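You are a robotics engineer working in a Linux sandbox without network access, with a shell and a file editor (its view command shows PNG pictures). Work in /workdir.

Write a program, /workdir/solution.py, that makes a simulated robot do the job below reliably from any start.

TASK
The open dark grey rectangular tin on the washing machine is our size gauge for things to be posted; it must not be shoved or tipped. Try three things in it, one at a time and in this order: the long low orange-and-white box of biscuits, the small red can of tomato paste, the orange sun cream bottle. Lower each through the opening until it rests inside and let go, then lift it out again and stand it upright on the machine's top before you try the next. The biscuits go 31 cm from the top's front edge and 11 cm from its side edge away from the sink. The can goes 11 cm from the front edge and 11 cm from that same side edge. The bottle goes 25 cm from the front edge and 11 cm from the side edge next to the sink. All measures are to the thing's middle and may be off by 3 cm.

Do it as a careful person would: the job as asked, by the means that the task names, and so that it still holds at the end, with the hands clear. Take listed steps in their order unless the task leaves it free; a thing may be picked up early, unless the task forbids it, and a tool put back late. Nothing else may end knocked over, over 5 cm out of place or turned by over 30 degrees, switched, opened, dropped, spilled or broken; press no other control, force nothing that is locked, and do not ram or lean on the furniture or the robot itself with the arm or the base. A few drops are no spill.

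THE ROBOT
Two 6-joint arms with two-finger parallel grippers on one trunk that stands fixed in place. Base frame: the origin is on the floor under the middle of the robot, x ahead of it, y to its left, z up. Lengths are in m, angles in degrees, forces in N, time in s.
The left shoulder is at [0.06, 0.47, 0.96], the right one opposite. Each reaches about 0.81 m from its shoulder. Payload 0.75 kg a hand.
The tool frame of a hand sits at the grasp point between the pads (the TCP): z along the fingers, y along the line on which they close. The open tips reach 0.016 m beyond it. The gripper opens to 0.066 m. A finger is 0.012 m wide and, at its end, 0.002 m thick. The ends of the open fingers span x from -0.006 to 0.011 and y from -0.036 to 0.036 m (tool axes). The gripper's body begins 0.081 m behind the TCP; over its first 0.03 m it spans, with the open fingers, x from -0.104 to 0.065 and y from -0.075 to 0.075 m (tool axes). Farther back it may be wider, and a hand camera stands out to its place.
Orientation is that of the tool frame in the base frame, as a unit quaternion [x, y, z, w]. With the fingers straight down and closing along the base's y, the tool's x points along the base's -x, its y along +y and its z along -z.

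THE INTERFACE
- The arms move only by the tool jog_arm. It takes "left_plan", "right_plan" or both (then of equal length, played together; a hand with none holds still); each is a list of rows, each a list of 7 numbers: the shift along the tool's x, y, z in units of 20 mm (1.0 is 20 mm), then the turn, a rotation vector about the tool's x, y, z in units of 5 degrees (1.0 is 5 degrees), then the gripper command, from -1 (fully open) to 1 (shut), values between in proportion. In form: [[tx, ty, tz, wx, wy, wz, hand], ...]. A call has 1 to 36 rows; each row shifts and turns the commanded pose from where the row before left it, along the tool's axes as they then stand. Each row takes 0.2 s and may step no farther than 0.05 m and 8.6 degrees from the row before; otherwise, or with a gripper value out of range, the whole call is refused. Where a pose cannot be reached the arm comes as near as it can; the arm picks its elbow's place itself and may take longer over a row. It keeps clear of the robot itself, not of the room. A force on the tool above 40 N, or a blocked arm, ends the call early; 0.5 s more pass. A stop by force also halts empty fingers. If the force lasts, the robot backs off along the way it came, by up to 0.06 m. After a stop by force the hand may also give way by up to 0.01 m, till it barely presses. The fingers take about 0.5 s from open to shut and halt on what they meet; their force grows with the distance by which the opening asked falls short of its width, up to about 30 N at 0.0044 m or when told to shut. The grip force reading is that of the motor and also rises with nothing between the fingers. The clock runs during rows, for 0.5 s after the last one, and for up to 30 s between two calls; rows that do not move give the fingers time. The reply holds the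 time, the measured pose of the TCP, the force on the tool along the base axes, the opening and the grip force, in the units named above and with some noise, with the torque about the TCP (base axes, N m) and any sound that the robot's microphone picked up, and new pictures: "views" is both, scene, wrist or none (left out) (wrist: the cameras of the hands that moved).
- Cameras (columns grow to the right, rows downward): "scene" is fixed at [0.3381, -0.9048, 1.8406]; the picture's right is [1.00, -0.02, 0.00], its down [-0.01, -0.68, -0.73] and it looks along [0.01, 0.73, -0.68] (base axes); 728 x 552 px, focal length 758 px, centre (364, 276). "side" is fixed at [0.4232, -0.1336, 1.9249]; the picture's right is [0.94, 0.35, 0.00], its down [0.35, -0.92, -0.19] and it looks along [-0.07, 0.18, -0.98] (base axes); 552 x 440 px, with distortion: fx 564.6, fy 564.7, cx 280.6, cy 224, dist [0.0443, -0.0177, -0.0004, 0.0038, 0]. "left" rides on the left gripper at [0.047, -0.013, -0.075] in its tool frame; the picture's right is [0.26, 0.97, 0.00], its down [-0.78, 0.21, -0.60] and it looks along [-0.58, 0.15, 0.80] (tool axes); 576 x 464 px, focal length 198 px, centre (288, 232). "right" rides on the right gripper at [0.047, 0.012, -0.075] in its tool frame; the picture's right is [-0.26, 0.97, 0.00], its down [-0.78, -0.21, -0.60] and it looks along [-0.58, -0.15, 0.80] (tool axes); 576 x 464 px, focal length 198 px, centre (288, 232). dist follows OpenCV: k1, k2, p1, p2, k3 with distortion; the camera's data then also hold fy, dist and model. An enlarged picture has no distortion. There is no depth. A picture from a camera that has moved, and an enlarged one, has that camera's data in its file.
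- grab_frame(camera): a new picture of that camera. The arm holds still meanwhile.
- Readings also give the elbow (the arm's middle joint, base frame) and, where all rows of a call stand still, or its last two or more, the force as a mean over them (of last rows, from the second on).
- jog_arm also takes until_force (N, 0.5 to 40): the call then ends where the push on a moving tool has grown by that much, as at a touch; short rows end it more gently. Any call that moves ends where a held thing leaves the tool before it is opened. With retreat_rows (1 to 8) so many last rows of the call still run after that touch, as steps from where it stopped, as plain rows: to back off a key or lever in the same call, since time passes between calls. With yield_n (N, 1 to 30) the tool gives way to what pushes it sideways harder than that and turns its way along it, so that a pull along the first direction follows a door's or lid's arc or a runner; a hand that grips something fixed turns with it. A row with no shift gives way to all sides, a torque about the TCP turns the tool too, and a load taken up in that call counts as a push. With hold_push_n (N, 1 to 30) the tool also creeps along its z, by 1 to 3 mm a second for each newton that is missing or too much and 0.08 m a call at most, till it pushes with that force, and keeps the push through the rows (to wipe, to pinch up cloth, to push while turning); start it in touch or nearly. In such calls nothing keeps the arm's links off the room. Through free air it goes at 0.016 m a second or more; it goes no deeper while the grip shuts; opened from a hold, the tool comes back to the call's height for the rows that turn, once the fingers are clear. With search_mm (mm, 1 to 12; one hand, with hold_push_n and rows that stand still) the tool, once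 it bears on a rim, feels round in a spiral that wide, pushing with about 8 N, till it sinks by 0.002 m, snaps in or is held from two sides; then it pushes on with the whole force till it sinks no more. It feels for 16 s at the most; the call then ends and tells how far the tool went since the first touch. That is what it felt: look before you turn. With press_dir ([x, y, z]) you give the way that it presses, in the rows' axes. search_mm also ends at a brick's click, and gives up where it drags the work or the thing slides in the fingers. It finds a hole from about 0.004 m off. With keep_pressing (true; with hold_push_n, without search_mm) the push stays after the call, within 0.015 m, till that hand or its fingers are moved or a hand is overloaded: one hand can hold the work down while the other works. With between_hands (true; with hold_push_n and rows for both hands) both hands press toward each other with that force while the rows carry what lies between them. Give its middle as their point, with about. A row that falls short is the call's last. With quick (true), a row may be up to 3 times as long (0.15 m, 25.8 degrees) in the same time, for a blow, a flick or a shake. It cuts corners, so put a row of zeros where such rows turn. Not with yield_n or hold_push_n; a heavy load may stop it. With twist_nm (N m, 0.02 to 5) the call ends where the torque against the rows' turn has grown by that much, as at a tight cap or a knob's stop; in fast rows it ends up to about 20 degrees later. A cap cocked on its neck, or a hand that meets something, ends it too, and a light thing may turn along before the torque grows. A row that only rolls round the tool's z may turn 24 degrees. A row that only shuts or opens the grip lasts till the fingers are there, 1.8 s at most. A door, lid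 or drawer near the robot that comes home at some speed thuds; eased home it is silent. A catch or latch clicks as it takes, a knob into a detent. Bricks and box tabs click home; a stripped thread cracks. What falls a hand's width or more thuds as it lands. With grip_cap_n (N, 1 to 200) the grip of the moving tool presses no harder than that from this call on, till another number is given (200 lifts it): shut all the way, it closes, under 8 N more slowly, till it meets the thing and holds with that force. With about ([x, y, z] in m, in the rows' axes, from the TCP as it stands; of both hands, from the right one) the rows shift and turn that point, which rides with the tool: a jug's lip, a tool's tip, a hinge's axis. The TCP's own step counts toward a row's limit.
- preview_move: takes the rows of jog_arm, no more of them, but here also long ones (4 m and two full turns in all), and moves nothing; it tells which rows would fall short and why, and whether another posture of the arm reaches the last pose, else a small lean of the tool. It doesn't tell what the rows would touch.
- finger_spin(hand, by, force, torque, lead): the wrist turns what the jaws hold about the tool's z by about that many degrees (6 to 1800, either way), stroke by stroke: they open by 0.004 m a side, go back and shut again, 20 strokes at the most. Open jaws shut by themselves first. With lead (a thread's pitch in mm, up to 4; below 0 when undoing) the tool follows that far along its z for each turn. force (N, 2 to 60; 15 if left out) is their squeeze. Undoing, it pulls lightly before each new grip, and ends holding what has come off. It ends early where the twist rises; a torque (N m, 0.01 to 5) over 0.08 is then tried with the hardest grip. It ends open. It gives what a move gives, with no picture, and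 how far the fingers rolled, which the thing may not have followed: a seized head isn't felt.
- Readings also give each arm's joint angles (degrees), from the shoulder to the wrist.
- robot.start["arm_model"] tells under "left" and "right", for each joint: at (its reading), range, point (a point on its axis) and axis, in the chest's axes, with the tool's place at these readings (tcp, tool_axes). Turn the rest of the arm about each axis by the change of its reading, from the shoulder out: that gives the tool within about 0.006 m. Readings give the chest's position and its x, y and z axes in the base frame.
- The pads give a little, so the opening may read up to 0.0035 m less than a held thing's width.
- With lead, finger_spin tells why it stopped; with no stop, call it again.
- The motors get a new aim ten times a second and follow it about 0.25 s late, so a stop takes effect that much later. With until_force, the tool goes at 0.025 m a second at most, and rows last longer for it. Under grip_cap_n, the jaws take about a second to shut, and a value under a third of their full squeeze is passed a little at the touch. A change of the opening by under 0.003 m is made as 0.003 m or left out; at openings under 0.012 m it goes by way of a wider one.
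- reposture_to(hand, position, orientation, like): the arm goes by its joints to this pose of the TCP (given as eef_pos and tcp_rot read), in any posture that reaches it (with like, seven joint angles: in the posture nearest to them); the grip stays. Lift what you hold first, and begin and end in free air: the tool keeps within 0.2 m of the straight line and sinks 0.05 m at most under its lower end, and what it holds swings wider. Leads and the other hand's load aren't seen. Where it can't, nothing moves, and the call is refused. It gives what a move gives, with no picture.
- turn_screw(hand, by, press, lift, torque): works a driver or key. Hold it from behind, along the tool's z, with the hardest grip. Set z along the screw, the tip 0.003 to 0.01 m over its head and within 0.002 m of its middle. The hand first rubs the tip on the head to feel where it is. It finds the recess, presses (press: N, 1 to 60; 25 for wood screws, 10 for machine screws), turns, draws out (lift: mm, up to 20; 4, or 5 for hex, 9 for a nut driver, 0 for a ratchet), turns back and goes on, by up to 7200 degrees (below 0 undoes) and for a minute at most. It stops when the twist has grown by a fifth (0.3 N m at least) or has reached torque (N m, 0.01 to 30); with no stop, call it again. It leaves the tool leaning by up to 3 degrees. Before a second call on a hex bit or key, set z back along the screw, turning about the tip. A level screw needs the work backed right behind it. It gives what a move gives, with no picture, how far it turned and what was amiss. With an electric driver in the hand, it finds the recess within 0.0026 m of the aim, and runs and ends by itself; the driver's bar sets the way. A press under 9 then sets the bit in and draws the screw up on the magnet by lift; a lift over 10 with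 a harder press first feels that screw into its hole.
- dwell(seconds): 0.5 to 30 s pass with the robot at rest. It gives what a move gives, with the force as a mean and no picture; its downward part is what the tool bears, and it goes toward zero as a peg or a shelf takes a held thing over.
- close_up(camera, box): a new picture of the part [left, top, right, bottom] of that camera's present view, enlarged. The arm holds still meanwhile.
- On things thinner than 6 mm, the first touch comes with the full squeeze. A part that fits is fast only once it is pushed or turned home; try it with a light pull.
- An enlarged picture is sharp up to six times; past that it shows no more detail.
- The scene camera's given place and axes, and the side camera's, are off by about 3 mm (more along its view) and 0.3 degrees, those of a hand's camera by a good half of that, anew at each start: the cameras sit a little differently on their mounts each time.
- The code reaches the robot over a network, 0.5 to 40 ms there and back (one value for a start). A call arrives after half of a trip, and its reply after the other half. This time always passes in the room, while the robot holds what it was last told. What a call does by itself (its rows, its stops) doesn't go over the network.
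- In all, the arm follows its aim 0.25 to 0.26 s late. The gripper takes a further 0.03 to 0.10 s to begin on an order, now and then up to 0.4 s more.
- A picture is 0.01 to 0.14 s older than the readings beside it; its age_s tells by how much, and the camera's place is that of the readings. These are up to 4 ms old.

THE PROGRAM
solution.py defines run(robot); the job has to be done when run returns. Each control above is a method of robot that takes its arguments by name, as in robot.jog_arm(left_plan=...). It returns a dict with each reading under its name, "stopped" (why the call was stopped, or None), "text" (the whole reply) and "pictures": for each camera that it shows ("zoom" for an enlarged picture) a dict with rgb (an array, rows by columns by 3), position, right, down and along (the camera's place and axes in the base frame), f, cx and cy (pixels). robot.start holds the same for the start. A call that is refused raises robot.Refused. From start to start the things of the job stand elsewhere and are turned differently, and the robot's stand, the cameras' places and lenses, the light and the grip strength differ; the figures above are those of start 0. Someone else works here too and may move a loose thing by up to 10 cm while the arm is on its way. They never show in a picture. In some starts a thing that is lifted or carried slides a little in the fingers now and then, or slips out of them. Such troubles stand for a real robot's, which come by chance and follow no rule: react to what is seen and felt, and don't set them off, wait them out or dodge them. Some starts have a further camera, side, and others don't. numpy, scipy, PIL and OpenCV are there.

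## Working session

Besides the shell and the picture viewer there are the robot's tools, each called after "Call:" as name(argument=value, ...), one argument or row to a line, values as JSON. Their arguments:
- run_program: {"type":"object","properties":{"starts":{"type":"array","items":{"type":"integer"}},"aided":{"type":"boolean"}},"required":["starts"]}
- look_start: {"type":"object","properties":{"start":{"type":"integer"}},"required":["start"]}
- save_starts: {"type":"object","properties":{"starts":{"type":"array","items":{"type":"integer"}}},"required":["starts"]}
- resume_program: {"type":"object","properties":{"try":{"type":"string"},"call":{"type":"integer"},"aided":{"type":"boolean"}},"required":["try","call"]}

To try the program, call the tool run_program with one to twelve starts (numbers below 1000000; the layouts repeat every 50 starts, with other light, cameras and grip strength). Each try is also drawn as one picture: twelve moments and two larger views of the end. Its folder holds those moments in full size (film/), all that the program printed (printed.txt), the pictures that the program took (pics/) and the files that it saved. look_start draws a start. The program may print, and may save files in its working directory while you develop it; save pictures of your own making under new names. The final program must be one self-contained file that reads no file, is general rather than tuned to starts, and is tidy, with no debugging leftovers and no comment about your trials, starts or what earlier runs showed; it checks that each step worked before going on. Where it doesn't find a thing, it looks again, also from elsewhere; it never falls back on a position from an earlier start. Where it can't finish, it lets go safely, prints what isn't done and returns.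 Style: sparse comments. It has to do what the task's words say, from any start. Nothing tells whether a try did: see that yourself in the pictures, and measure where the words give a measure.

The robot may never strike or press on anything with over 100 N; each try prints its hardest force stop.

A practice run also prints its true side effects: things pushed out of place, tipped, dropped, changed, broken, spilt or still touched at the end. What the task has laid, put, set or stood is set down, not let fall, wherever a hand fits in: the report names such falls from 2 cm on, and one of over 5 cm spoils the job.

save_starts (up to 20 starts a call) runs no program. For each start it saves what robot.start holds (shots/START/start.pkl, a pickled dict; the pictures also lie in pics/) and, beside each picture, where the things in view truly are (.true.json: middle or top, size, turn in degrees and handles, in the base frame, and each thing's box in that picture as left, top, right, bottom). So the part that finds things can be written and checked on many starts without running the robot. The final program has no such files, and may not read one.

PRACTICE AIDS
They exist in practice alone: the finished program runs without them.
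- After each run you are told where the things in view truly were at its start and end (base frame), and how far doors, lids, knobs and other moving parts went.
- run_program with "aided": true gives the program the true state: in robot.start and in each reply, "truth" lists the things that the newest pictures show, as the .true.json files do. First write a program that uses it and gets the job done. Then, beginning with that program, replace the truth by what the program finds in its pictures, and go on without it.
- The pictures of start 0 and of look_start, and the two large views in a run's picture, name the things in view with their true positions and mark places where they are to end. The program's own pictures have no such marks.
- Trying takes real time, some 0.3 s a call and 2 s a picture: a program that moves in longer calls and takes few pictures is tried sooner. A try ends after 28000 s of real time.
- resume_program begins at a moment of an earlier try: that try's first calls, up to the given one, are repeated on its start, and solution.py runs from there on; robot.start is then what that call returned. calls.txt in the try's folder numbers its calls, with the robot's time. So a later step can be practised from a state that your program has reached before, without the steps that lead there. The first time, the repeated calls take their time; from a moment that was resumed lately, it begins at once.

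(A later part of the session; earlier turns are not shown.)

```bash
cd /workdir; ls; wc -l src/*.py; cat src/a_head.py src/b2_kin.py src/b_shapes.py
```

```text
all_src.py
dev.py
exp1.py
exp2.py
exp3.py
explib.py
fingfit.py
fingmed.npy
geo.py
geo2.py
geo3.py
lay.py
mont.py
o1.txt
o2.txt
pics
runs
shots
solution.py
src
start0
summ.py
t1.py
t2.py
t3.py
v
   93 src/a_head.py
   42 src/b2_kin.py
  103 src/b_shapes.py
  104 src/c_vision.py
  211 src/d_world.py
   52 src/e_find.py
  605 total
"""Try the biscuits, the can and the bottle in the gauge tin, then stand each at its place on the washing machine."""
import copy
import itertools

import cv2
import numpy as np
from scipy.spatial.transform import Rotation

TOP_Z, TOP_DEPTH, TOP_WIDTH = 0.82, 0.487, 0.58
TIN_HALF, TIN_HEIGHT, TIN_WALL, TIN_FLOOR = np.array([0.085, 0.06]), 0.1, 0.003, 0.004
HALF = {  # half sizes; every thing's frame is at its middle
    "tin": np.r_[TIN_HALF, TIN_HEIGHT / 2],
    "biscuits": np.array([0.07, 0.025, 0.0375]),
    "can": np.array([0.027, 0.027, 0.035]),
    "bottle": np.array([0.023, 0.023, 0.075]),
    "cocoa": np.array([0.04, 0.02, 0.0575]),
}
ROUND = ("can", "bottle")
HANDS = ("left", "right")
OPEN = 0.066
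UP = np.array([0.0, 0.0, 1.0])
DEG = np.pi / 180


# ---------------------------------------------------------------- geometry

def turn(vector):
    return Rotation.from_rotvec(vector).as_matrix()


def turn_vector(matrix):
    return Rotation.from_matrix(matrix).as_rotvec()


def frame(position=(0, 0, 0), axes=np.eye(3)):
    position, axes = np.asarray(position, float), np.asarray(axes, float)
    out = np.zeros(np.broadcast_shapes(position.shape[:-1], axes.shape[:-2]) + (4, 4))
    out[..., :3, :3], out[..., :3, 3], out[..., 3, 3] = axes, position, 1
    return out


def inverse(pose):
    axes = np.swapaxes(pose[..., :3, :3], -1, -2)
    return frame(-(axes @ pose[..., :3, 3:])[..., 0], axes)


def apply(pose, points):
    return points @ np.swapaxes(pose[..., :3, :3], -1, -2) + pose[..., None, :3, 3]


def nudge(pose, change):
    return frame(pose[:3, 3] + change[:3], turn(change[3:]) @ pose[:3, :3])


def gap(goal, pose):
    """The shift and the turn, in base axes, that take pose to goal."""
    return np.r_[goal[:3, 3] - pose[:3, 3], turn_vector(goal[:3, :3] @ pose[:3, :3].T)]


def unit(vectors):
    return vectors / np.maximum(np.linalg.norm(vectors, axis=-1, keepdims=True), 1e-12)


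def ramp(value, low, high):
    return np.clip((value - low) / (high - low), 0, 1)


def grid(*axes):
    return np.stack(np.meshgrid(*axes, indexing="ij"), -1).reshape(-1, len(axes))


def rectangle(half_x, half_y, z, radius=0.0):
    angles = np.linspace(0, np.pi / 2, 4) if radius else np.zeros(1)
    return [(sx * (half_x - radius) + radius * np.cos(a + k * np.pi / 2),
             sy * (half_y - radius) + radius * np.sin(a + k * np.pi / 2), z)
            for k, (sx, sy) in enumerate(((1, 1), (-1, 1), (-1, -1), (1, -1))) for a in angles]


def circle(radius, z):
    return [(radius * np.cos(a), radius * np.sin(a), z) for a in np.arange(20) * np.pi / 10]


def read_pose(reply, hand):
    return frame(reply[hand + "_eef_pos"], Rotation.from_quat(reply[hand + "_tcp_rot"]).as_matrix())


def headings(angles):
    return turn(np.asarray(angles, float)[..., None] * UP)


BALL = unit(grid((-1, 0, 1), (-1, 0, 1), (-1, 0, 1)).astype(float))


# ---------------------------------------------------------------- arm geometry

TOOL = np.array([[0.0, 0, 1], [0, 1, 0], [-1, 0, 0]])


class Linkage:
    """One arm. Its angles: bearing, rise of the upper arm, elbow bend, forearm roll, wrist bend, wrist roll."""

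    def __init__(self, model, chest):
        points = np.array(model["point"], float)
        self.shoulder = points[1] + chest
        self.upper, self.fore, self.hand = (np.linalg.norm(a - b) for a, b in (
            (points[3], points[1]), (points[5], points[3]), (np.array(model["tcp"]), points[5])))

    def stretch(self, pose):
        return np.linalg.norm(pose[..., :3, 3] - self.hand * pose[..., :3, 2] - self.shoulder, axis=-1)

    def angles(self, pose):
        x, y, z = np.moveaxis(pose[..., :3, 3] - self.hand * pose[..., :3, 2] - self.shoulder, -1, 0)
        cosine = (x * x + y * y + z * z - self.upper ** 2 - self.fore ** 2) / (2 * self.upper * self.fore)
        bend = np.arccos(np.clip(cosine, -1, 1))
        bearing = np.arctan2(y, x)
        rise = np.arctan2(z, np.hypot(x, y)) + np.arctan2(self.fore * np.sin(bend), self.upper + self.fore * np.cos(bend))
        forearm = Rotation.from_euler("ZY", np.stack([bearing, bend - rise], -1).reshape(-1, 2)).as_matrix()
        m = np.swapaxes(forearm, 1, 2).reshape(pose.shape[:-2] + (3, 3)) @ pose[..., :3, :3] @ TOOL.T
        return np.stack([bearing, rise, bend, np.arctan2(m[..., 1, 0], -m[..., 2, 0]),
                         np.arccos(np.clip(m[..., 0, 0], -1, 1)), np.arctan2(m[..., 0, 1], m[..., 0, 2])], -1)

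    def chain(self, angles):
        """The tool's pose, and each joint's axis and place."""
        axes, place, joints = np.eye(3), self.shoulder, []
        for angle, axis, length in zip(angles, np.eye(3)[[2, 1, 1, 0, 1, 0]] * [[1], [-1], [1], [1], [1], [1]],
                                       (0, self.upper, 0, self.fore, 0, self.hand)):
            joints.append((axes @ axis, place))
            axes = axes @ turn(axis * angle)
            place = place + length * axes[:, 0]
        return frame(place, axes @ TOOL), np.array(joints)

    def pose(self, angles):
        return self.chain(angles)[0]


# ---------------------------------------------------------------- shapes

PLAIN, LIGHT, DARK, BROWN, ORANGE, RED = range(6)


class Solid:
    """A convex solid made of stacked rings, with points spread along its edges."""

    def __init__(self, rings, paint, step=0.004, graze=0.0):
        rings = np.array(rings, float)
        levels, n = rings.shape[:2]

        def side(level, j):
            return 0 if level < 0 else 1 if level == levels - 1 else 2 + level * n + j % n

        faces = [rings[0], rings[-1]] + [rings[[i, i, i + 1, i + 1], [j, (j + 1) % n, (j + 1) % n, j]]
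                                         for i in range(levels - 1) for j in range(n)]
        centres = np.array([face.mean(0) for face in faces])
        normals = unit(np.array([np.cross(face, np.roll(face, -1, 0)).sum(0) for face in faces]))
        self.normals = normals * np.sign(((centres - rings.mean((0, 1))) * normals).sum(1))[:, None]
        self.offsets = (self.normals * centres).sum(1)
        self.paint = np.array([paint(*face) if callable(paint) else paint for face in zip(centres, self.normals)])
        self.graze = graze
        edges = [(rings[i, j], rings[i, (j + 1) % n], side(i - 1, j), side(i, j))
                 for i in range(levels) for j in range(n)]
        edges += [(rings[i, j], rings[i + 1, j], side(i, j - 1), side(i, j))
                  for i in range(levels - 1) for j in range(n)]
        rows = []
        for start, end, a, b in edges:
            length = np.linalg.norm(end - start)
            count = max(1, round(length / step))
            rows += [np.r_[start + (end - start) * (k + 0.5) / count, unit(end - start), length / count, a, b]
                     for k in range(count)]
        rows = np.array(rows)
        self.points, self.tangents, self.lengths = rows[:, :3], rows[:, 3:6], rows[:, 6]
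        self.sides, self.centres = rows[:, 7:].astype(int), centres

    def outline(self, eyes, stride):
        """For each eye, the edge points that show, with the face whose paint marks the edge."""
        rays = unit(eyes[:, None] - self.centres)
        rank = np.where((rays * self.normals).sum(-1) > self.graze, self.paint, -1)[:, self.sides[::stride]]
        eye, point = np.nonzero(rank[..., 0] != rank[..., 1])
        return eye, point * stride, self.sides[point * stride, rank[eye, point].argmax(1)]

    def cast(self, eye, points, margin):
        """The part of the way from eye to each point after which the solid is met."""
        room = self.offsets + margin - self.normals @ eye
        speed = (points - eye) @ self.normals.T
        reach = room / np.where(np.abs(speed) < 1e-12, 1e-12, speed)
        enter = np.where(speed < 0, reach, -np.inf).max(1)
        leave = np.where(speed >= 0, reach, np.inf).min(1)
        return np.where((enter < leave) & (leave > 0), enter, np.inf)


def block(low, high):
    return np.array(list(itertools.product(*zip(low, high))), float)


def cuboid(half, paint, shift=(0, 0, 0)):
    return Solid(np.array([rectangle(half[0], half[1], z) for z in (-half[2], half[2])]) + shift, paint)


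SOLIDS = {
    "top": [Solid([rectangle(TOP_DEPTH / 2 - inset, TOP_WIDTH / 2 - inset, z, 0.013 - inset)
                   for inset, z in ((0.003, -0.022), (0, -0.016), (0, -0.008), (0.0025, -0.0025), (0.008, 0))],
                  LIGHT, step=0.012)],
    "tin": [Solid([rectangle(*(TIN_HALF - inset), z, 0.008 - inset)
                   for inset, z in ((0.001, -0.05), (0, -0.048), (0, 0.049), (0.001, 0.05))], DARK, graze=0.2)],
    "biscuits": [cuboid(HALF["biscuits"] - 0.0002, lambda centre, normal: PLAIN if abs(normal[1]) > 0.5 else ORANGE)],
    "can": [Solid([circle(0.027, z) for z in (-0.035, 0.018, 0.032, 0.035)],
                  lambda centre, normal: RED if 0.02 < centre[2] < 0.032 else PLAIN)],
    "bottle": [Solid([circle(*ring) for ring in ((0.021, -0.075), (0.023, -0.072), (0.023, 0.036), (0.0205, 0.044),
                                                 (0.0152, 0.0505))], ORANGE),
               Solid([circle(0.015, z) for z in (0.0505, 0.075)], PLAIN)],
    "cocoa": [cuboid(HALF["cocoa"], lambda centre, normal: PLAIN if abs(normal[1]) > 0.5 else BROWN)],
}
TIN_WALLS = [cuboid(np.where(along, TIN_WALL / 2, HALF["tin"]), DARK, along * sign * (HALF["tin"] - TIN_WALL / 2))
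             for along in np.eye(3)[:2] for sign in (1, -1)]

# A finger's sections: z, least and greatest x, and how far its two faces lie beyond half the opening.
FINGER = np.array([(16, -3.5, 8.5, 0, 2), (-11, -14, 13, 3.5, 14.5), (-32, -22, 18, 6.5, 24.5),
                   (-40, -25, 26, 7.5, 26.5), (-48, -28, 28, 8, 27.5), (-56, -22, 24, 8, 27.5),
                   (-72, -20, 20, 8, 27.5)]) / 1000
HAND_BLOCKS = np.array([((-20, -76, -97), (20, 76, -72)), ((-36, -35, -97), (33, 35, -86)),
                        ((-36, -30, -200), (24, 30, -97)), ((-113, -27, -137), (-36, 27, -94))]) / 1000
HAND_CAMERA = {"left": np.array([(20, -24, -92), (66, -2, -69)]) / 1000,
               "right": np.array([(20, 2, -92), (66, 24, -69)]) / 1000}


def finger_rings(width, side):
    return np.array([[(x, side * (width / 2 + y), z) for x, y in ((x0, y0), (x1, y0), (x1, y1), (x0, y1))]
                     for z, x0, x1, y0, y1 in FINGER])


def finger_parts(width):
    return [rings[k:k + 2].reshape(-1, 3) for rings in (finger_rings(width, 1), finger_rings(width, -1))
            for k in range(len(FINGER) - 1)]


def hand_parts(hand, width):
    return finger_parts(width) + [block(*limits) for limits in (*HAND_BLOCKS, HAND_CAMERA[hand])]
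```

```bash
cd /workdir; cat src/c_vision.py src/d_world.py
```

```text
# ---------------------------------------------------------------- pictures

# For each paint: the colour channel, its sign, and ramps for the step across an edge and for the level inside.
CUES = np.array([(0, 0, -2, -1, -2, -1), (0, 1, 0.03, 0.25, -0.9, -0.5), (0, -1, 0.1, 0.6, 0.5, 1.0),
                 (0, -1, 0.1, 0.6, 0.3, 0.7), (1, 1, 0.05, 0.16, 0.14, 0.24), (2, 1, 0.08, 0.25, 0.15, 0.3)])


def channels(rgb):
    total = rgb.sum(-1) + 0.06
    return np.stack([np.log(total / 3), (rgb[..., 0] - rgb[..., 2]) / total, (rgb[..., 0] - rgb[..., 1]) / total], -1)


def edge_cue(paint, inside, outside):
    """How well the colours on the two sides of a point suit an edge of that paint, from 0 to 1."""
    channel, sign, *limits = np.moveaxis(CUES[paint], -1, 0)
    pick = np.broadcast_to(channel.astype(int)[..., None], inside.shape[:-1] + (1,))
    level, beyond = (sign * np.take_along_axis(side, pick, -1)[..., 0] for side in (inside, outside))
    return ramp(level - beyond, *limits[:2]) * ramp(level, *limits[2:])


class View:
    """A white-balanced picture with its camera's data."""

    def __init__(self, camera, picture):
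        self.camera, self.f = camera, float(picture["f"])
        self.eye = camera + " eye" if camera in HANDS else camera
        self.centre = np.array([picture["cx"], picture["cy"]]) - 0.5
        axes = np.column_stack([picture[key] for key in ("right", "down", "along")])
        self.given = frame(picture["position"], Rotation.from_matrix(axes).as_matrix())
        rgb = np.asarray(picture["rgb"], np.float32)
        if picture.get("dist") is not None:
            lens = np.array([[self.f, 0, self.centre[0]], [0, picture.get("fy", self.f), self.centre[1]], [0, 0, 1]])
            square = lens.copy()
            square[1, 1] = self.f
            rgb = cv2.undistort(rgb, lens, np.asarray(picture["dist"], float), None, square)
        pixels = rgb[::4, ::4].reshape(-1, 3)
        darkest = pixels.min(1)
        low, high = np.percentile(darkest, (85, 97))
        white = np.maximum(pixels[(darkest >= low) & (darkest <= high)].mean(0), 1)
        self.rgb = cv2.GaussianBlur(rgb / white, (0, 0), 0.7)
        self.size = np.array(rgb.shape[1::-1])
        self.free = np.ones(rgb.shape[:2], np.uint8)

    def project(self, local):
        return self.centre + self.f * local[..., :2] / np.maximum(local[..., 2:], 1e-3)

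    def sample(self, image, uv, mode=cv2.INTER_LINEAR):
        uv = np.clip(uv, -9, 9999).astype(np.float32)
        return cv2.remap(image, uv[..., 0], uv[..., 1], mode)

    def pixel(self, image, uv):
        column, row = np.clip(np.rint(uv), 0, self.size - 1).astype(int).T
        return image[row, column]

    def cover(self, parts, border):
        """Marks the pixels behind convex parts, given in camera axes, as of no use."""
        for part in parts:
            if part[:, 2].min() > 0.005:
                hull = cv2.convexHull(np.clip(self.project(part), -9999, 9999).astype(np.int32))
                cv2.fillConvexPoly(self.free, hull, 0)
                cv2.polylines(self.free, [hull], True, 0, 2 * border)

    def edges_across(self, uv, normals, paint, reach, free):
        """For each point, the few best edges along its normal: offsets in pixels and strengths."""
        span = int(np.ceil(reach.max())) + 4
        steps = np.arange(-span, span + 1.0)
        line = uv[:, None] + steps[:, None] * normals[:, None]
        aside = 1.2 * normals[:, None, ::-1] * (1, -1)
        colours = sum(self.sample(self.rgb, line + k * aside) for k in (-1, 0, 1)) / 3
        seen = self.sample(free, line, cv2.INTER_NEAREST) > 0
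        slope = np.linalg.norm(colours[:, 4:-2] - colours[:, 2:-4], axis=-1)
        before, peak, after = slope[:, :-2], slope[:, 1:-1], slope[:, 2:]
        levels, count = channels(colours), peak.shape[1]
        strength = np.maximum(*(edge_cue(paint[:, None], levels[:, 4 - k:][:, :count], levels[:, 4 + k:][:, :count])
                                for k in (2, 4))) * ramp(peak, 0.008, 0.04)
        plain = paint == PLAIN
        strength[plain] *= 0.7 * ramp(peak[plain], 0.015, 0.1)
        strength *= (peak > before) & (peak >= after) & seen[:, :-8] & seen[:, 4:-4] & seen[:, 8:]
        strength *= np.abs(steps[4:-4]) <= reach[:, None]
        strength *= np.sqrt(peak / np.maximum(cv2.dilate(peak * (strength > 0.2), np.ones((1, 9))), peak + 1e-6))
        offsets = steps[4:-4] + 0.5 * (after - before) / np.maximum(2 * peak - before - after, 1e-6)
        best = np.argsort(-strength, 1)[:, :4]
        return np.take_along_axis(offsets, best, 1), np.take_along_axis(strength, best, 1)


def outline_in(view, solid, poses, stride=1):
    """The marked edges of a solid that stands at each of the poses, which are in camera axes."""
    which, index, face = solid.outline(inverse(poses)[:, :3, 3], stride)
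    axes, origin = poses[which, :3, :3], poses[which, :3, 3]
    points, tangents, inward = (np.einsum("nij,nj->ni", axes, vectors) for vectors in (
        solid.points[index], solid.tangents[index], solid.centres[face] - solid.points[index]))
    points += origin
    plane = np.cross(points, tangents)
    plane *= -np.sign((plane * inward).sum(1))[:, None]
    uv = view.project(points)
    found = dict(which=which, points=points, uv=uv, normals=unit(plane[:, :2]), paint=solid.paint[face],
                 length=stride * solid.lengths[index] * np.linalg.norm(plane, axis=1) / np.linalg.norm(points, axis=1))
    return rows_of(found, (points[:, 2] > 0.02) & ((uv > 4) & (uv < view.size - 5)).all(1))


def rows_of(table, keep):
    return {key: column[keep] for key, column in table.items()}


# ---------------------------------------------------------------- the world as far as it is known

BLOCKS = (*SOLIDS, "scene", "side", *(hand + part for hand in HANDS for part in ("", " eye", " joints")))
PART = {name: slice(6 * k, 6 * k + 6) for k, name in enumerate(BLOCKS)}
WORTH = np.array([0.35, 1, 1, 1, 1, 2])  # how much an edge of each paint says about a thing being there


def spread(*sizes):
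    """Standard deviations given in mm and degrees."""
    return np.array(sizes, float) * np.repeat([0.001, DEG], 3)


def standing_doubt(name, mm, degrees):
    return spread(mm, mm, 0.2, 0.05, 0.05, 0.05 if name in ROUND else degrees)


class World:
    """Poses of things, hands and cameras with their joint uncertainty, refined by fitting edges to pictures."""

    def __init__(self, start):
        self.base, self.holder, self.angles, self.width = {}, {}, {}, {}
        self.x, self.cov = np.zeros(6 * len(BLOCKS)), np.eye(6 * len(BLOCKS)) * 1e-8
        self.links = {hand: Linkage(start["arm_model"][hand], start["chest position"]) for hand in HANDS}
        for hand in HANDS:
            self.put(hand, frame(), spread(4, 4, 3, 0.3, 0.3, 0.3))
            self.take_reading(hand, start)
            # The joints' zero errors are large, but they nearly cancel at the fingertips.
            tool, joints = self.links[hand].chain(self.angles[hand])
            shifts = np.cross(joints[:, 0], tool[:3, 3] - joints[:, 1]).T
            info = np.diag((np.array([2, 1.5, 2, 5, 2, 4]) * DEG) ** -2) + shifts.T @ shifts / 0.008 ** 2
            self.cov[PART[hand + " joints"], PART[hand + " joints"]] = np.linalg.inv(info)

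    def copy(self):
        twin = copy.copy(self)
        twin.base, twin.holder, twin.x, twin.cov = dict(self.base), dict(self.holder), self.x.copy(), self.cov.copy()
        return twin

    def take_reading(self, hand, reply):
        self.angles[hand] = self.links[hand].angles(read_pose(reply, hand))
        self.width[hand] = reply[hand + "_grip_width"]

    def put(self, name, pose, doubt, holder=None):
        part = PART[name]
        self.base[name], self.holder[name] = pose, holder
        self.x[part] = self.cov[part, :] = self.cov[:, part] = 0
        self.cov[part, part] = np.diag(doubt ** 2)

    def forget(self, name):
        self.base.pop(name, None)
        self.holder[name] = None

    def loosen(self, name, doubt):
        self.cov[PART[name], PART[name]] += np.diag(doubt ** 2)

    def chain(self, hand):
        return self.links[hand].chain(self.angles[hand] + self.x[PART[hand + " joints"]])

    def pose(self, name):
        own = nudge(self.chain(name)[0] if name in HANDS else self.base[name], self.x[PART[name]])
        return self.pose(self.holder[name]) @ own if self.holder[name] else own

    def as_read(self, hand, pose):
        """What the readings tell when the hand truly is at pose."""
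        link = self.links[hand]
        return link.pose(link.angles(nudge(pose, -self.x[PART[hand]])) - self.x[PART[hand + " joints"]])

    def twists(self, name):
        """How a body's shift (at the base origin) and turn follow from the state."""
        holder = self.holder[name]
        out = self.twists(holder) if holder else np.zeros((6, len(self.x)))
        axes = self.pose(holder)[:3, :3] if holder else np.eye(3)
        lever = np.cross(self.pose(name)[:3, 3], axes.T).T
        out[:, PART[name]] = np.block([[axes, lever], [np.zeros((3, 3)), axes]])
        if name in HANDS:
            joints = self.chain(name)[1]
            out[:, PART[name + " joints"]] = np.c_[np.cross(joints[:, 1], joints[:, 0]), joints[:, 0]].T
        return out

    def things(self):
        return [name for name in SOLIDS if name in self.base]

    def view(self, camera, picture, reply):
        """Takes in a picture and masks the robot's own parts in it."""
        view = View(camera, picture)
        if view.eye not in self.base and camera in HANDS:
            mount = inverse(read_pose(reply, camera)) @ view.given
            self.put(view.eye, mount, spread(1.5, 1.5, 1.5, 0.2, 0.2, 0.2), camera)
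        elif view.eye not in self.base:
            self.put(view.eye, view.given, spread(3.5, 3.5, 3.5, 0.35, 0.35, 0.35))
        back = inverse(self.pose(view.eye))
        for hand in HANDS:
            parts = finger_parts(self.width[hand]) if hand == camera else hand_parts(hand, self.width[hand])
            parts = [apply(self.pose(hand), part) for part in parts]
            if hand != camera:
                tool, joints = self.chain(hand)
                spine = (joints[0, 1] - 0.13 * UP, *joints[[0, 2, 4], 1], tool[:3, 3] - 0.14 * tool[:3, 2])
                parts += [np.r_[a + BALL * radius, b + BALL * radius]
                          for a, b, radius in zip(spine, spine[1:], (0.085, 0.065, 0.055, 0.048))]
            view.cover([apply(back, part) for part in parts], 5)
        return view

    def cast(self, camera, points, owner=None, solid=None):
        """The part of the way from the camera to each point that no other thing hides."""
        out = np.full(len(points), np.inf)
        for name in self.things():
            if name == "top" or name == owner == "tin":
                continue
            back = inverse(self.pose(name))
            eye, local = (back @ camera)[:3, 3], apply(back, points)
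            near = np.linalg.norm(np.cross(unit(local - eye), eye), axis=1) < np.linalg.norm(HALF[name]) + 0.003
            for other in TIN_WALLS if name == "tin" else SOLIDS[name]:
                if other is not solid and near.any():
                    met = other.cast(eye, local[near], -0.001 if name == owner else 0.0015)
                    out[near] = np.minimum(out[near], met)
        return out

    def measure(self, view, width):
        """Edge points of all known things in a view, with candidates for where the picture has them."""
        camera, tables = self.pose(view.eye), []
        bodies = [(name, solid) for name in self.things() for solid in SOLIDS[name]]
        if view.camera in HANDS:
            bodies += [(view.camera, Solid(finger_rings(self.width[view.camera], side)[:3], DARK)) for side in (1, -1)]
        for name, solid in bodies:
            local = inverse(camera) @ self.pose(name)
            m = outline_in(view, solid, local[None])
            free = np.ones_like(view.free) if name in HANDS else view.free
            keep = (view.pixel(free, m["uv"]) > 0) & (self.cast(camera, apply(camera, m["points"]), name, solid) >= 1)
            if name in HANDS:
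                keep &= apply(inverse(local), m["points"])[:, 2] > FINGER[2, 0] + 0.002
            if not keep.any():
                continue
            m = rows_of(m, keep)
            depth = m["points"][:, 2:]
            slope = np.c_[m["normals"], -(m["normals"] * m["points"][:, :2] / depth).sum(1)] * view.f / depth
            slope = slope @ camera[:3, :3].T
            m["jacobian"] = (np.c_[slope, np.cross(apply(camera, m["points"]), slope)]
                             @ (self.twists(name) - self.twists(view.eye)))
            m["doubt"] = np.sqrt(((m["jacobian"] @ self.cov) * m["jacobian"]).sum(1))
            m["noise"] = np.hypot(0.5, np.linalg.norm(slope, axis=1) * (0.0012 if name == "top" else 0.0005))
            reach = np.clip(3 * width * m["doubt"] + 3 * m["noise"] + 2, 4, 60)
            m["offsets"], m["strength"] = view.edges_across(m["uv"], m["normals"], m["paint"], reach, free)
            m["share"] = m["length"] / (0.15 if name == "top" else 0.04) * ramp(view.f / depth[:, 0], 150, 700)
            m["name"], m["camera"] = np.repeat(name, keep.sum()), np.repeat(view.camera, keep.sum())
            tables.append(m)
        return tables

    def fit(self, views):
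        """Refines the state. Returns, for each thing, how much of its outline showed and what part of that matched."""
        prior, stiffness = self.x.copy(), np.linalg.inv(self.cov)
        for widths in ((1, 0.7, 0.5, 0.35), (0.35, 0.25, 0.18, 0.12, 0.08), (0.08, 0.04, 0, 0)):
            tables = [table for view in views for table in self.measure(view, widths[0])]
            if not tables:
                self.x = prior
                return {}
            m = {key: np.concatenate([table[key] for table in tables]) for key in tables[0]}
            step = np.zeros_like(prior)
            for width in np.repeat(widths, 3):
                sigma = np.hypot(width * m["doubt"], 1.5 * m["noise"])
                misses = m["offsets"] - (m["jacobian"] @ step)[:, None]
                like = m["strength"] * np.exp(-0.5 * (misses / sigma[:, None]) ** 2)
                like /= like.sum(1, keepdims=True) + 0.15
                weight = m["share"] / (m["noise"] ** 2 + (0.3 * width * m["doubt"]) ** 2)
                info = stiffness + (m["jacobian"].T * weight * like.sum(1)) @ m["jacobian"]
                pull = m["jacobian"].T @ (weight * (like * m["offsets"]).sum(1)) - stiffness @ (self.x - prior)
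                step = np.linalg.solve(info, pull)
            self.x += step
        self.cov = np.linalg.inv(info)
        self.last = dict(m, like=like, step=step)  # DEV
        shown, matched = m["share"] * WORTH[m["paint"]] + 1e-9, np.minimum(like.sum(1) / 0.8, 1)
        return {name: (shown[m["name"] == name].sum(), np.average(matched, weights=shown * (m["name"] == name)))
                for name in self.things() if name in m["name"]}

    def scores(self, name, poses, view, slack):
        """Rough evidence in one view for the thing standing at each pose, give or take slack."""
        camera, levels = self.pose(view.eye), channels(view.rgb)
        pixels = grid(*(np.arange(1, n, 3) for n in view.size))
        rays = np.c_[(pixels - view.centre) / view.f, np.ones(len(pixels))]
        depth = self.cast(camera, apply(camera, rays)).reshape(len(range(1, view.size[0], 3)), -1).T
        depth = cv2.resize(np.minimum(depth, 9), tuple(view.size.tolist()), interpolation=cv2.INTER_NEAREST) * view.free
        total = np.zeros(len(poses))
        for solid, first in itertools.product(SOLIDS[name], range(0, len(poses), 4000)):
            m = outline_in(view, solid, inverse(camera) @ poses[first:first + 4000], 3)
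            m = rows_of(m, view.pixel(depth, m["uv"]) > m["points"][:, 2])
            scale = view.f / m["points"][:, 2]
            across = m["normals"] * np.maximum(slack * scale, 2)[:, None]
            inside, outside = view.pixel(levels, m["uv"] - across), view.pixel(levels, m["uv"] + across)
            cue = edge_cue(m["paint"], inside, outside)
            cue *= np.where(m["paint"] == PLAIN, ramp(np.abs(inside - outside)[:, 0], 0.03, 0.25), 1)
            weight = m["length"] * WORTH[m["paint"]] * ramp(scale, 150, 700)
            total += np.bincount(m["which"] + first, weight * (cue - 0.3), len(poses))
        return total

    def search(self, name, poses, views, slack, doubt):
        """The best supported of the poses, refined: a world with the thing in it, and the thing's support."""
        if not len(poses):
            return self, (0, 0)
        total = sum(self.scores(name, poses, view, slack) for view in views)
        best, support = self, (0, 0)
        for _ in range(4):
            pose = poses[total.argmax()]
            if total.max() <= 0:
                break
            total[np.abs(poses - pose).max(1) @ [2, 2, 2, 50] < 1] = 0
            trial = self.copy()
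            trial.put(name, pose, doubt(pose))
            shown, matched = trial.fit(views).get(name, (0, 0))
            if shown * (matched - 0.4) > support[0] * (support[1] - 0.4):
                best, support = trial, (shown, matched)
        return best, support
```

```bash
cd /workdir; cat src/e_find.py dev.py lay.py t3.py mont.py explib.py
```

```text
# ---------------------------------------------------------------- finding things

def distance_to(name, local):
    """Signed distance from points, in a thing's own axes, to that thing taken as solid."""
    half = HALF[name].astype(local.dtype)
    x, y, z = np.moveaxis(np.abs(local), -1, 0)
    sides = (np.hypot(x, y) - half[0], z - half[2]) if name in ROUND else (x - half[0], y - half[1], z - half[2])
    return np.sqrt(sum(np.maximum(side, 0) ** 2 for side in sides)) + np.minimum(np.maximum.reduce(sides), 0)


def over_tin(world, places):
    if "tin" not in world.base:
        return np.zeros(np.shape(places)[:-1], bool)
    tin = world.pose("tin")
    return (np.abs((places - tin[:3, 3]) @ tin[:3, :2]) < TIN_HALF).all(-1)


def resting(world, name, places, axes):
    """Poses of a thing with these axes that rests on the top, or on the tin's floor, at these places."""
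    sizes = np.abs(axes[..., 2, :]) * HALF[name]
    height = np.hypot(sizes[..., 0], sizes[..., 1]) + sizes[..., 2] if name in ROUND else sizes.sum(-1)
    poses = frame(places, axes)
    poses[..., 2, 3] = TOP_Z + height + TIN_FLOOR * (name != "tin" and over_tin(world, poses[..., :3, 3]))
    return poses


def find_top(world, views):
    x, y, heading = grid(np.arange(0.38, 0.75, 0.014), np.arange(-0.25, 0.36, 0.014), np.arange(-3, 4) * 3 * DEG).T
    poses = frame(np.c_[x, y, np.full(len(x), TOP_Z)], headings(heading))
    return world.search("top", poses, views, 0.014, lambda pose: spread(10, 10, 0.3, 0.03, 0.03, 2))


def find_thing(world, name, views, fallen=False):
    """Searches the whole top for a thing, standing or else fallen over."""
    pitch = 0.006 if name == "can" and not fallen else 0.008 if name in ROUND else 0.011
    spots = grid(np.arange(-TOP_DEPTH / 2, TOP_DEPTH / 2, pitch), np.arange(-TOP_WIDTH / 2, TOP_WIDTH / 2, pitch), [0])
    spots = apply(world.pose("top"), spots)
    for other in world.things():
        if other != "top" and not world.holder[other]:
            away = distance_to(other, apply(inverse(world.pose(other)), spots + 0.02 * UP))
            spots = spots[(away > 0.6 * HALF[name].min()) | ((away < -0.015) & (other == "tin" and name != "cocoa"))]
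    if not fallen:
        axes = headings([0] if name in ROUND else np.arange(0, 180, 10) * DEG)
    elif name in ROUND:
        axes = headings(np.arange(0, 360, 15) * DEG) @ turn([0, np.pi / 2, 0])
    else:
        axes = np.concatenate([headings(np.arange(0, 180, 12) * DEG) @ turn(tip * np.pi / 2) for tip in np.eye(3)[:2]])
    poses = resting(world, name, spots[:, None], axes[None]).reshape(-1, 4, 4)
    doubt = spread(6, 6, 0.5, 0.1, 0.1, 8) if fallen else standing_doubt(name, 6, 5)
    return world.search(name, poses, views, 0.7 * pitch, lambda pose: doubt)


import pickle,glob,time,numpy as np,cv2,lay
from mont import mont
src=''.join(open(f).read() for f in sorted(glob.glob('/workdir/src/*.py')))
exec(compile(src,'/workdir/all_src.py','exec'),globals()); open('/workdir/all_src.py','w').write(src)
np.set_printoptions(precision=4, suppress=True, linewidth=200)
NAMES={'box of biscuits':'biscuits','tin':'can','sun cream bottle':'bottle','biscuit tin':'tin','box of cocoa':'cocoa'}
def true_poses(T):
    out={}
    for n,t in T.items():
        if n in NAMES: out[NAMES[n]]=frame(t['centre'],turn(UP*t['yaw']*DEG))
        if n=='washer top': out['top']=frame(np.round((np.array(t['top'])-[.504,.074,.82])/.05)*.05+[.5085,.075,.82])
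    return out
def read(d,h): return frame(d[h+'_eef_pos'],Rotation.from_quat(d[h+'_tcp_rot']).as_matrix())
def draw(w,view,scale=1):
    im=np.clip(view.rgb[...,::-1]*210,0,255).astype(np.uint8); im[view.free==0]//=2; im[view.free==0,0]+=30
    im=cv2.resize(im,None,fx=scale,fy=scale)
    m=w.last
    for i in np.flatnonzero(m['camera']==view.camera):
        u=m['uv'][i]+m['normals'][i]*(m['jacobian'][i]@m['step']); l=m['like'][i].sum()
        cv2.circle(im,tuple(np.round(((u+.5)*scale-.5)*8).astype(int)),8,(0,255,0) if l>.5 else (0,0,255),-1,cv2.LINE_AA,3)
    return im
import pickle,json,glob,os,sys
import numpy as np
def truth(s):
    T={}
    for f in glob.glob(f'/workdir/shots/{s}/pics/*.true.json'):
        for t in json.load(open(f))['things']: T[t['name']]=t
    return T
def start(s): return pickle.load(open(f'/workdir/shots/{s}/start.pkl','rb'))
if __name__=='__main__':
  L=np.array([.06,.47]);R=np.array([.06,-.47])
  for s in range(40):
    T=truth(s); tin=np.array(T['biscuit tin']['centre'][:2]); yaw=T['biscuit tin']['yaw']
    w=np.array(T['washer top']['top'][:2])-[.504,.074]
    def ang(S):
        v=tin-S; return (yaw-np.degrees(np.arctan2(v[1],v[0]))+90)%180-90
    c=lambda n:np.array(T[n]['centre'][:2])
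    n=np.linalg.norm
    print(s,'tinL %.3f %4.0f tinR %.3f %4.0f | bisL %.3f canR %.3f canL %.3f botR %.3f | gB %.3f gBot %.3f'%(n(tin-L),ang(L),n(tin-R),ang(R),n(c('box of biscuits')-L),n(c('tin')-R),n(c('tin')-L),n(c('sun cream bottle')-R),n(w+[.57,.25]-L),n(w+[.51,-.11]-R)),' can-goal %.3f'%n(c('tin')-w-[.51,-.11]), 'tin-goals %.3f %.3f %.3f'%(n(tin-w-[.57,.25]),n(tin-w-[.37,.25]),n(tin-w-[.51,-.11])))
from dev import *
import sys
cams=sys.argv[1].split(',');ims=[]
for s in eval(sys.argv[2]):
    d=lay.start(s);TP=true_poses(lay.truth(s));t=time.time()
    w=World(d);V=[w.view(c,d['pictures'][c],d) for c in cams]
    w,sup=find_top(w,V);out=f'{s} top {sup[0]:.0f}/{sup[1]:.2f} '+str(np.round(gap(w.pose('top'),TP['top'])[[0,1,5]]*[1000,1000,57.3]))
    for n in ('tin','biscuits','bottle','cocoa','can'):
        w2,sup=find_thing(w,n,V)
        e=''
        if n in w2.base and n in TP:
            g=gap(w2.pose(n),TP[n]);e='%.0f'%(np.hypot(*g[:2])*1000)+('' if n in ROUND else ',%.0f'%((g[5]/DEG+90)%180-90))
        out+=f' | {n[:3]} {sup[0]:.0f}/{sup[1]:.2f} e{e}'
        if sup[1]>.5: w=w2
    print(out,'%.0fs'%(time.time()-t),flush=True); w.fit(V); ims.append(draw(w,V[0]))
mont(ims[:9],'v/a.png',3,.8)
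import cv2,numpy as np,sys
def mont(files,out,cols=3,scale=1.0):
    ims=[]
    for f in files:
        im=cv2.imread(f) if isinstance(f,str) else f
        im=cv2.resize(im,None,fx=scale,fy=scale,interpolation=cv2.INTER_AREA if scale<1 else cv2.INTER_CUBIC)
        if isinstance(f,str): cv2.putText(im,f.replace('shots/','').replace('pics/','')[-40:],(4,14),0,0.5,(0,255,255),1)
        ims.append(im)
    h=max(i.shape[0] for i in ims);w=max(i.shape[1] for i in ims)
    rows=(len(ims)+cols-1)//cols
    M=np.zeros((rows*h,cols*w,3),np.uint8)
    for k,im in enumerate(ims):
        M[k//cols*h:k//cols*h+im.shape[0],k%cols*w:k%cols*w+im.shape[1]]=im
    cv2.imwrite(out,M)
if __name__=='__main__':
    mont(sys.argv[4:],sys.argv[1],int(sys.argv[2]),float(sys.argv[3]))
import pickle, time
import numpy as np
from scipy.spatial.transform import Rotation as Rot
np.set_printoptions(precision=4, suppress=True, linewidth=200)
SH={'left':np.array([.06,.47,.96]),'right':np.array([.06,-.47,.96])}
DOWN=np.diag([-1.,1,-1])
def ori(yaw,pitch=0,roll=0):
    return Rot.from_euler('ZYX',[yaw,-pitch,roll],degrees=True).as_matrix()@DOWN
class X:
    def __init__(s,robot):
        s.r=robot; s.last=robot.start; s.log=[]
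        s.cmd={h:s.pose(h) for h in SH}; s.g={h:-1. for h in SH}
    def pose(s,h):
        return np.array(s.last[h+'_eef_pos']),Rot.from_quat(s.last[h+'_tcp_rot']).as_matrix()
    def rows(s,h,p,R,step=.03,ang=6):
        p0,R0=s.cmd[h]; w=Rot.from_matrix(R0.T@R).as_rotvec()
        n=int(max(1,np.ceil(np.linalg.norm(p-p0)/step),np.ceil(np.degrees(np.linalg.norm(w))/ang)))
        out=[];Rc=R0
        for i in range(n):
            out.append(list(map(float,np.r_[Rc.T@(p-p0)/n/.02,np.degrees(w)/n/5,s.g[h]])))
            Rc=Rc@Rot.from_rotvec(w/n).as_matrix()
        return out
    def go(s,h,p,R,step=.03,ang=6,still=1,**k):
        p=np.array(p,float)
        rows=s.rows(h,p,R,step,ang)+[[0]*6+[s.g[h]]]*still
        for i in range(0,len(rows),36):
            s.upd(s.r.jog_arm(**{h+'_plan':rows[i:i+36]},**k))
        s.cmd[h]=(p,R); s.rep(h)
        return s.last
    def upd(s,r):
        s.last={**s.last,**r}
    def rep(s,h):
        p,R=s.pose(h);pc,Rc=s.cmd[h]
        print(h,'t',s.last['time_s'],'cmd',pc,'err mm',np.round((p-pc)*1000,1),'rot',np.round(Rot.from_matrix(R@Rc.T).as_rotvec(degrees=True),2),'F',s.last[h+'_wrist_force'],'w',s.last[h+'_grip_width'],s.last[h+'_grip_force'],s.last['stopped'],s.last[h+'_joint angles'])
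    def snap(s,cam,box=None,tag=''):
        r=s.r.grab_frame(camera=cam) if box is None else s.r.close_up(camera=cam,box=[int(b) for b in box])
        d={k:v for k,v in s.last.items() if k not in('pictures','truth')}
        d.update({k:v for k,v in r.items()}); d['tag']=tag; d['cam']=cam; d['box']=box;d['cmd']=dict(s.cmd)
        s.log.append(d); return r
    def save(s,name='log.pkl'):
        pickle.dump(s.log,open(name,'wb'))
def proj(c,P):
    d=np.asarray(P)-c['position']; z=d@c['along']
    return np.array([c['cx']+c['f']*(d@c['right'])/z,c['cy']+c['f']*(d@c['down'])/z]).T
```

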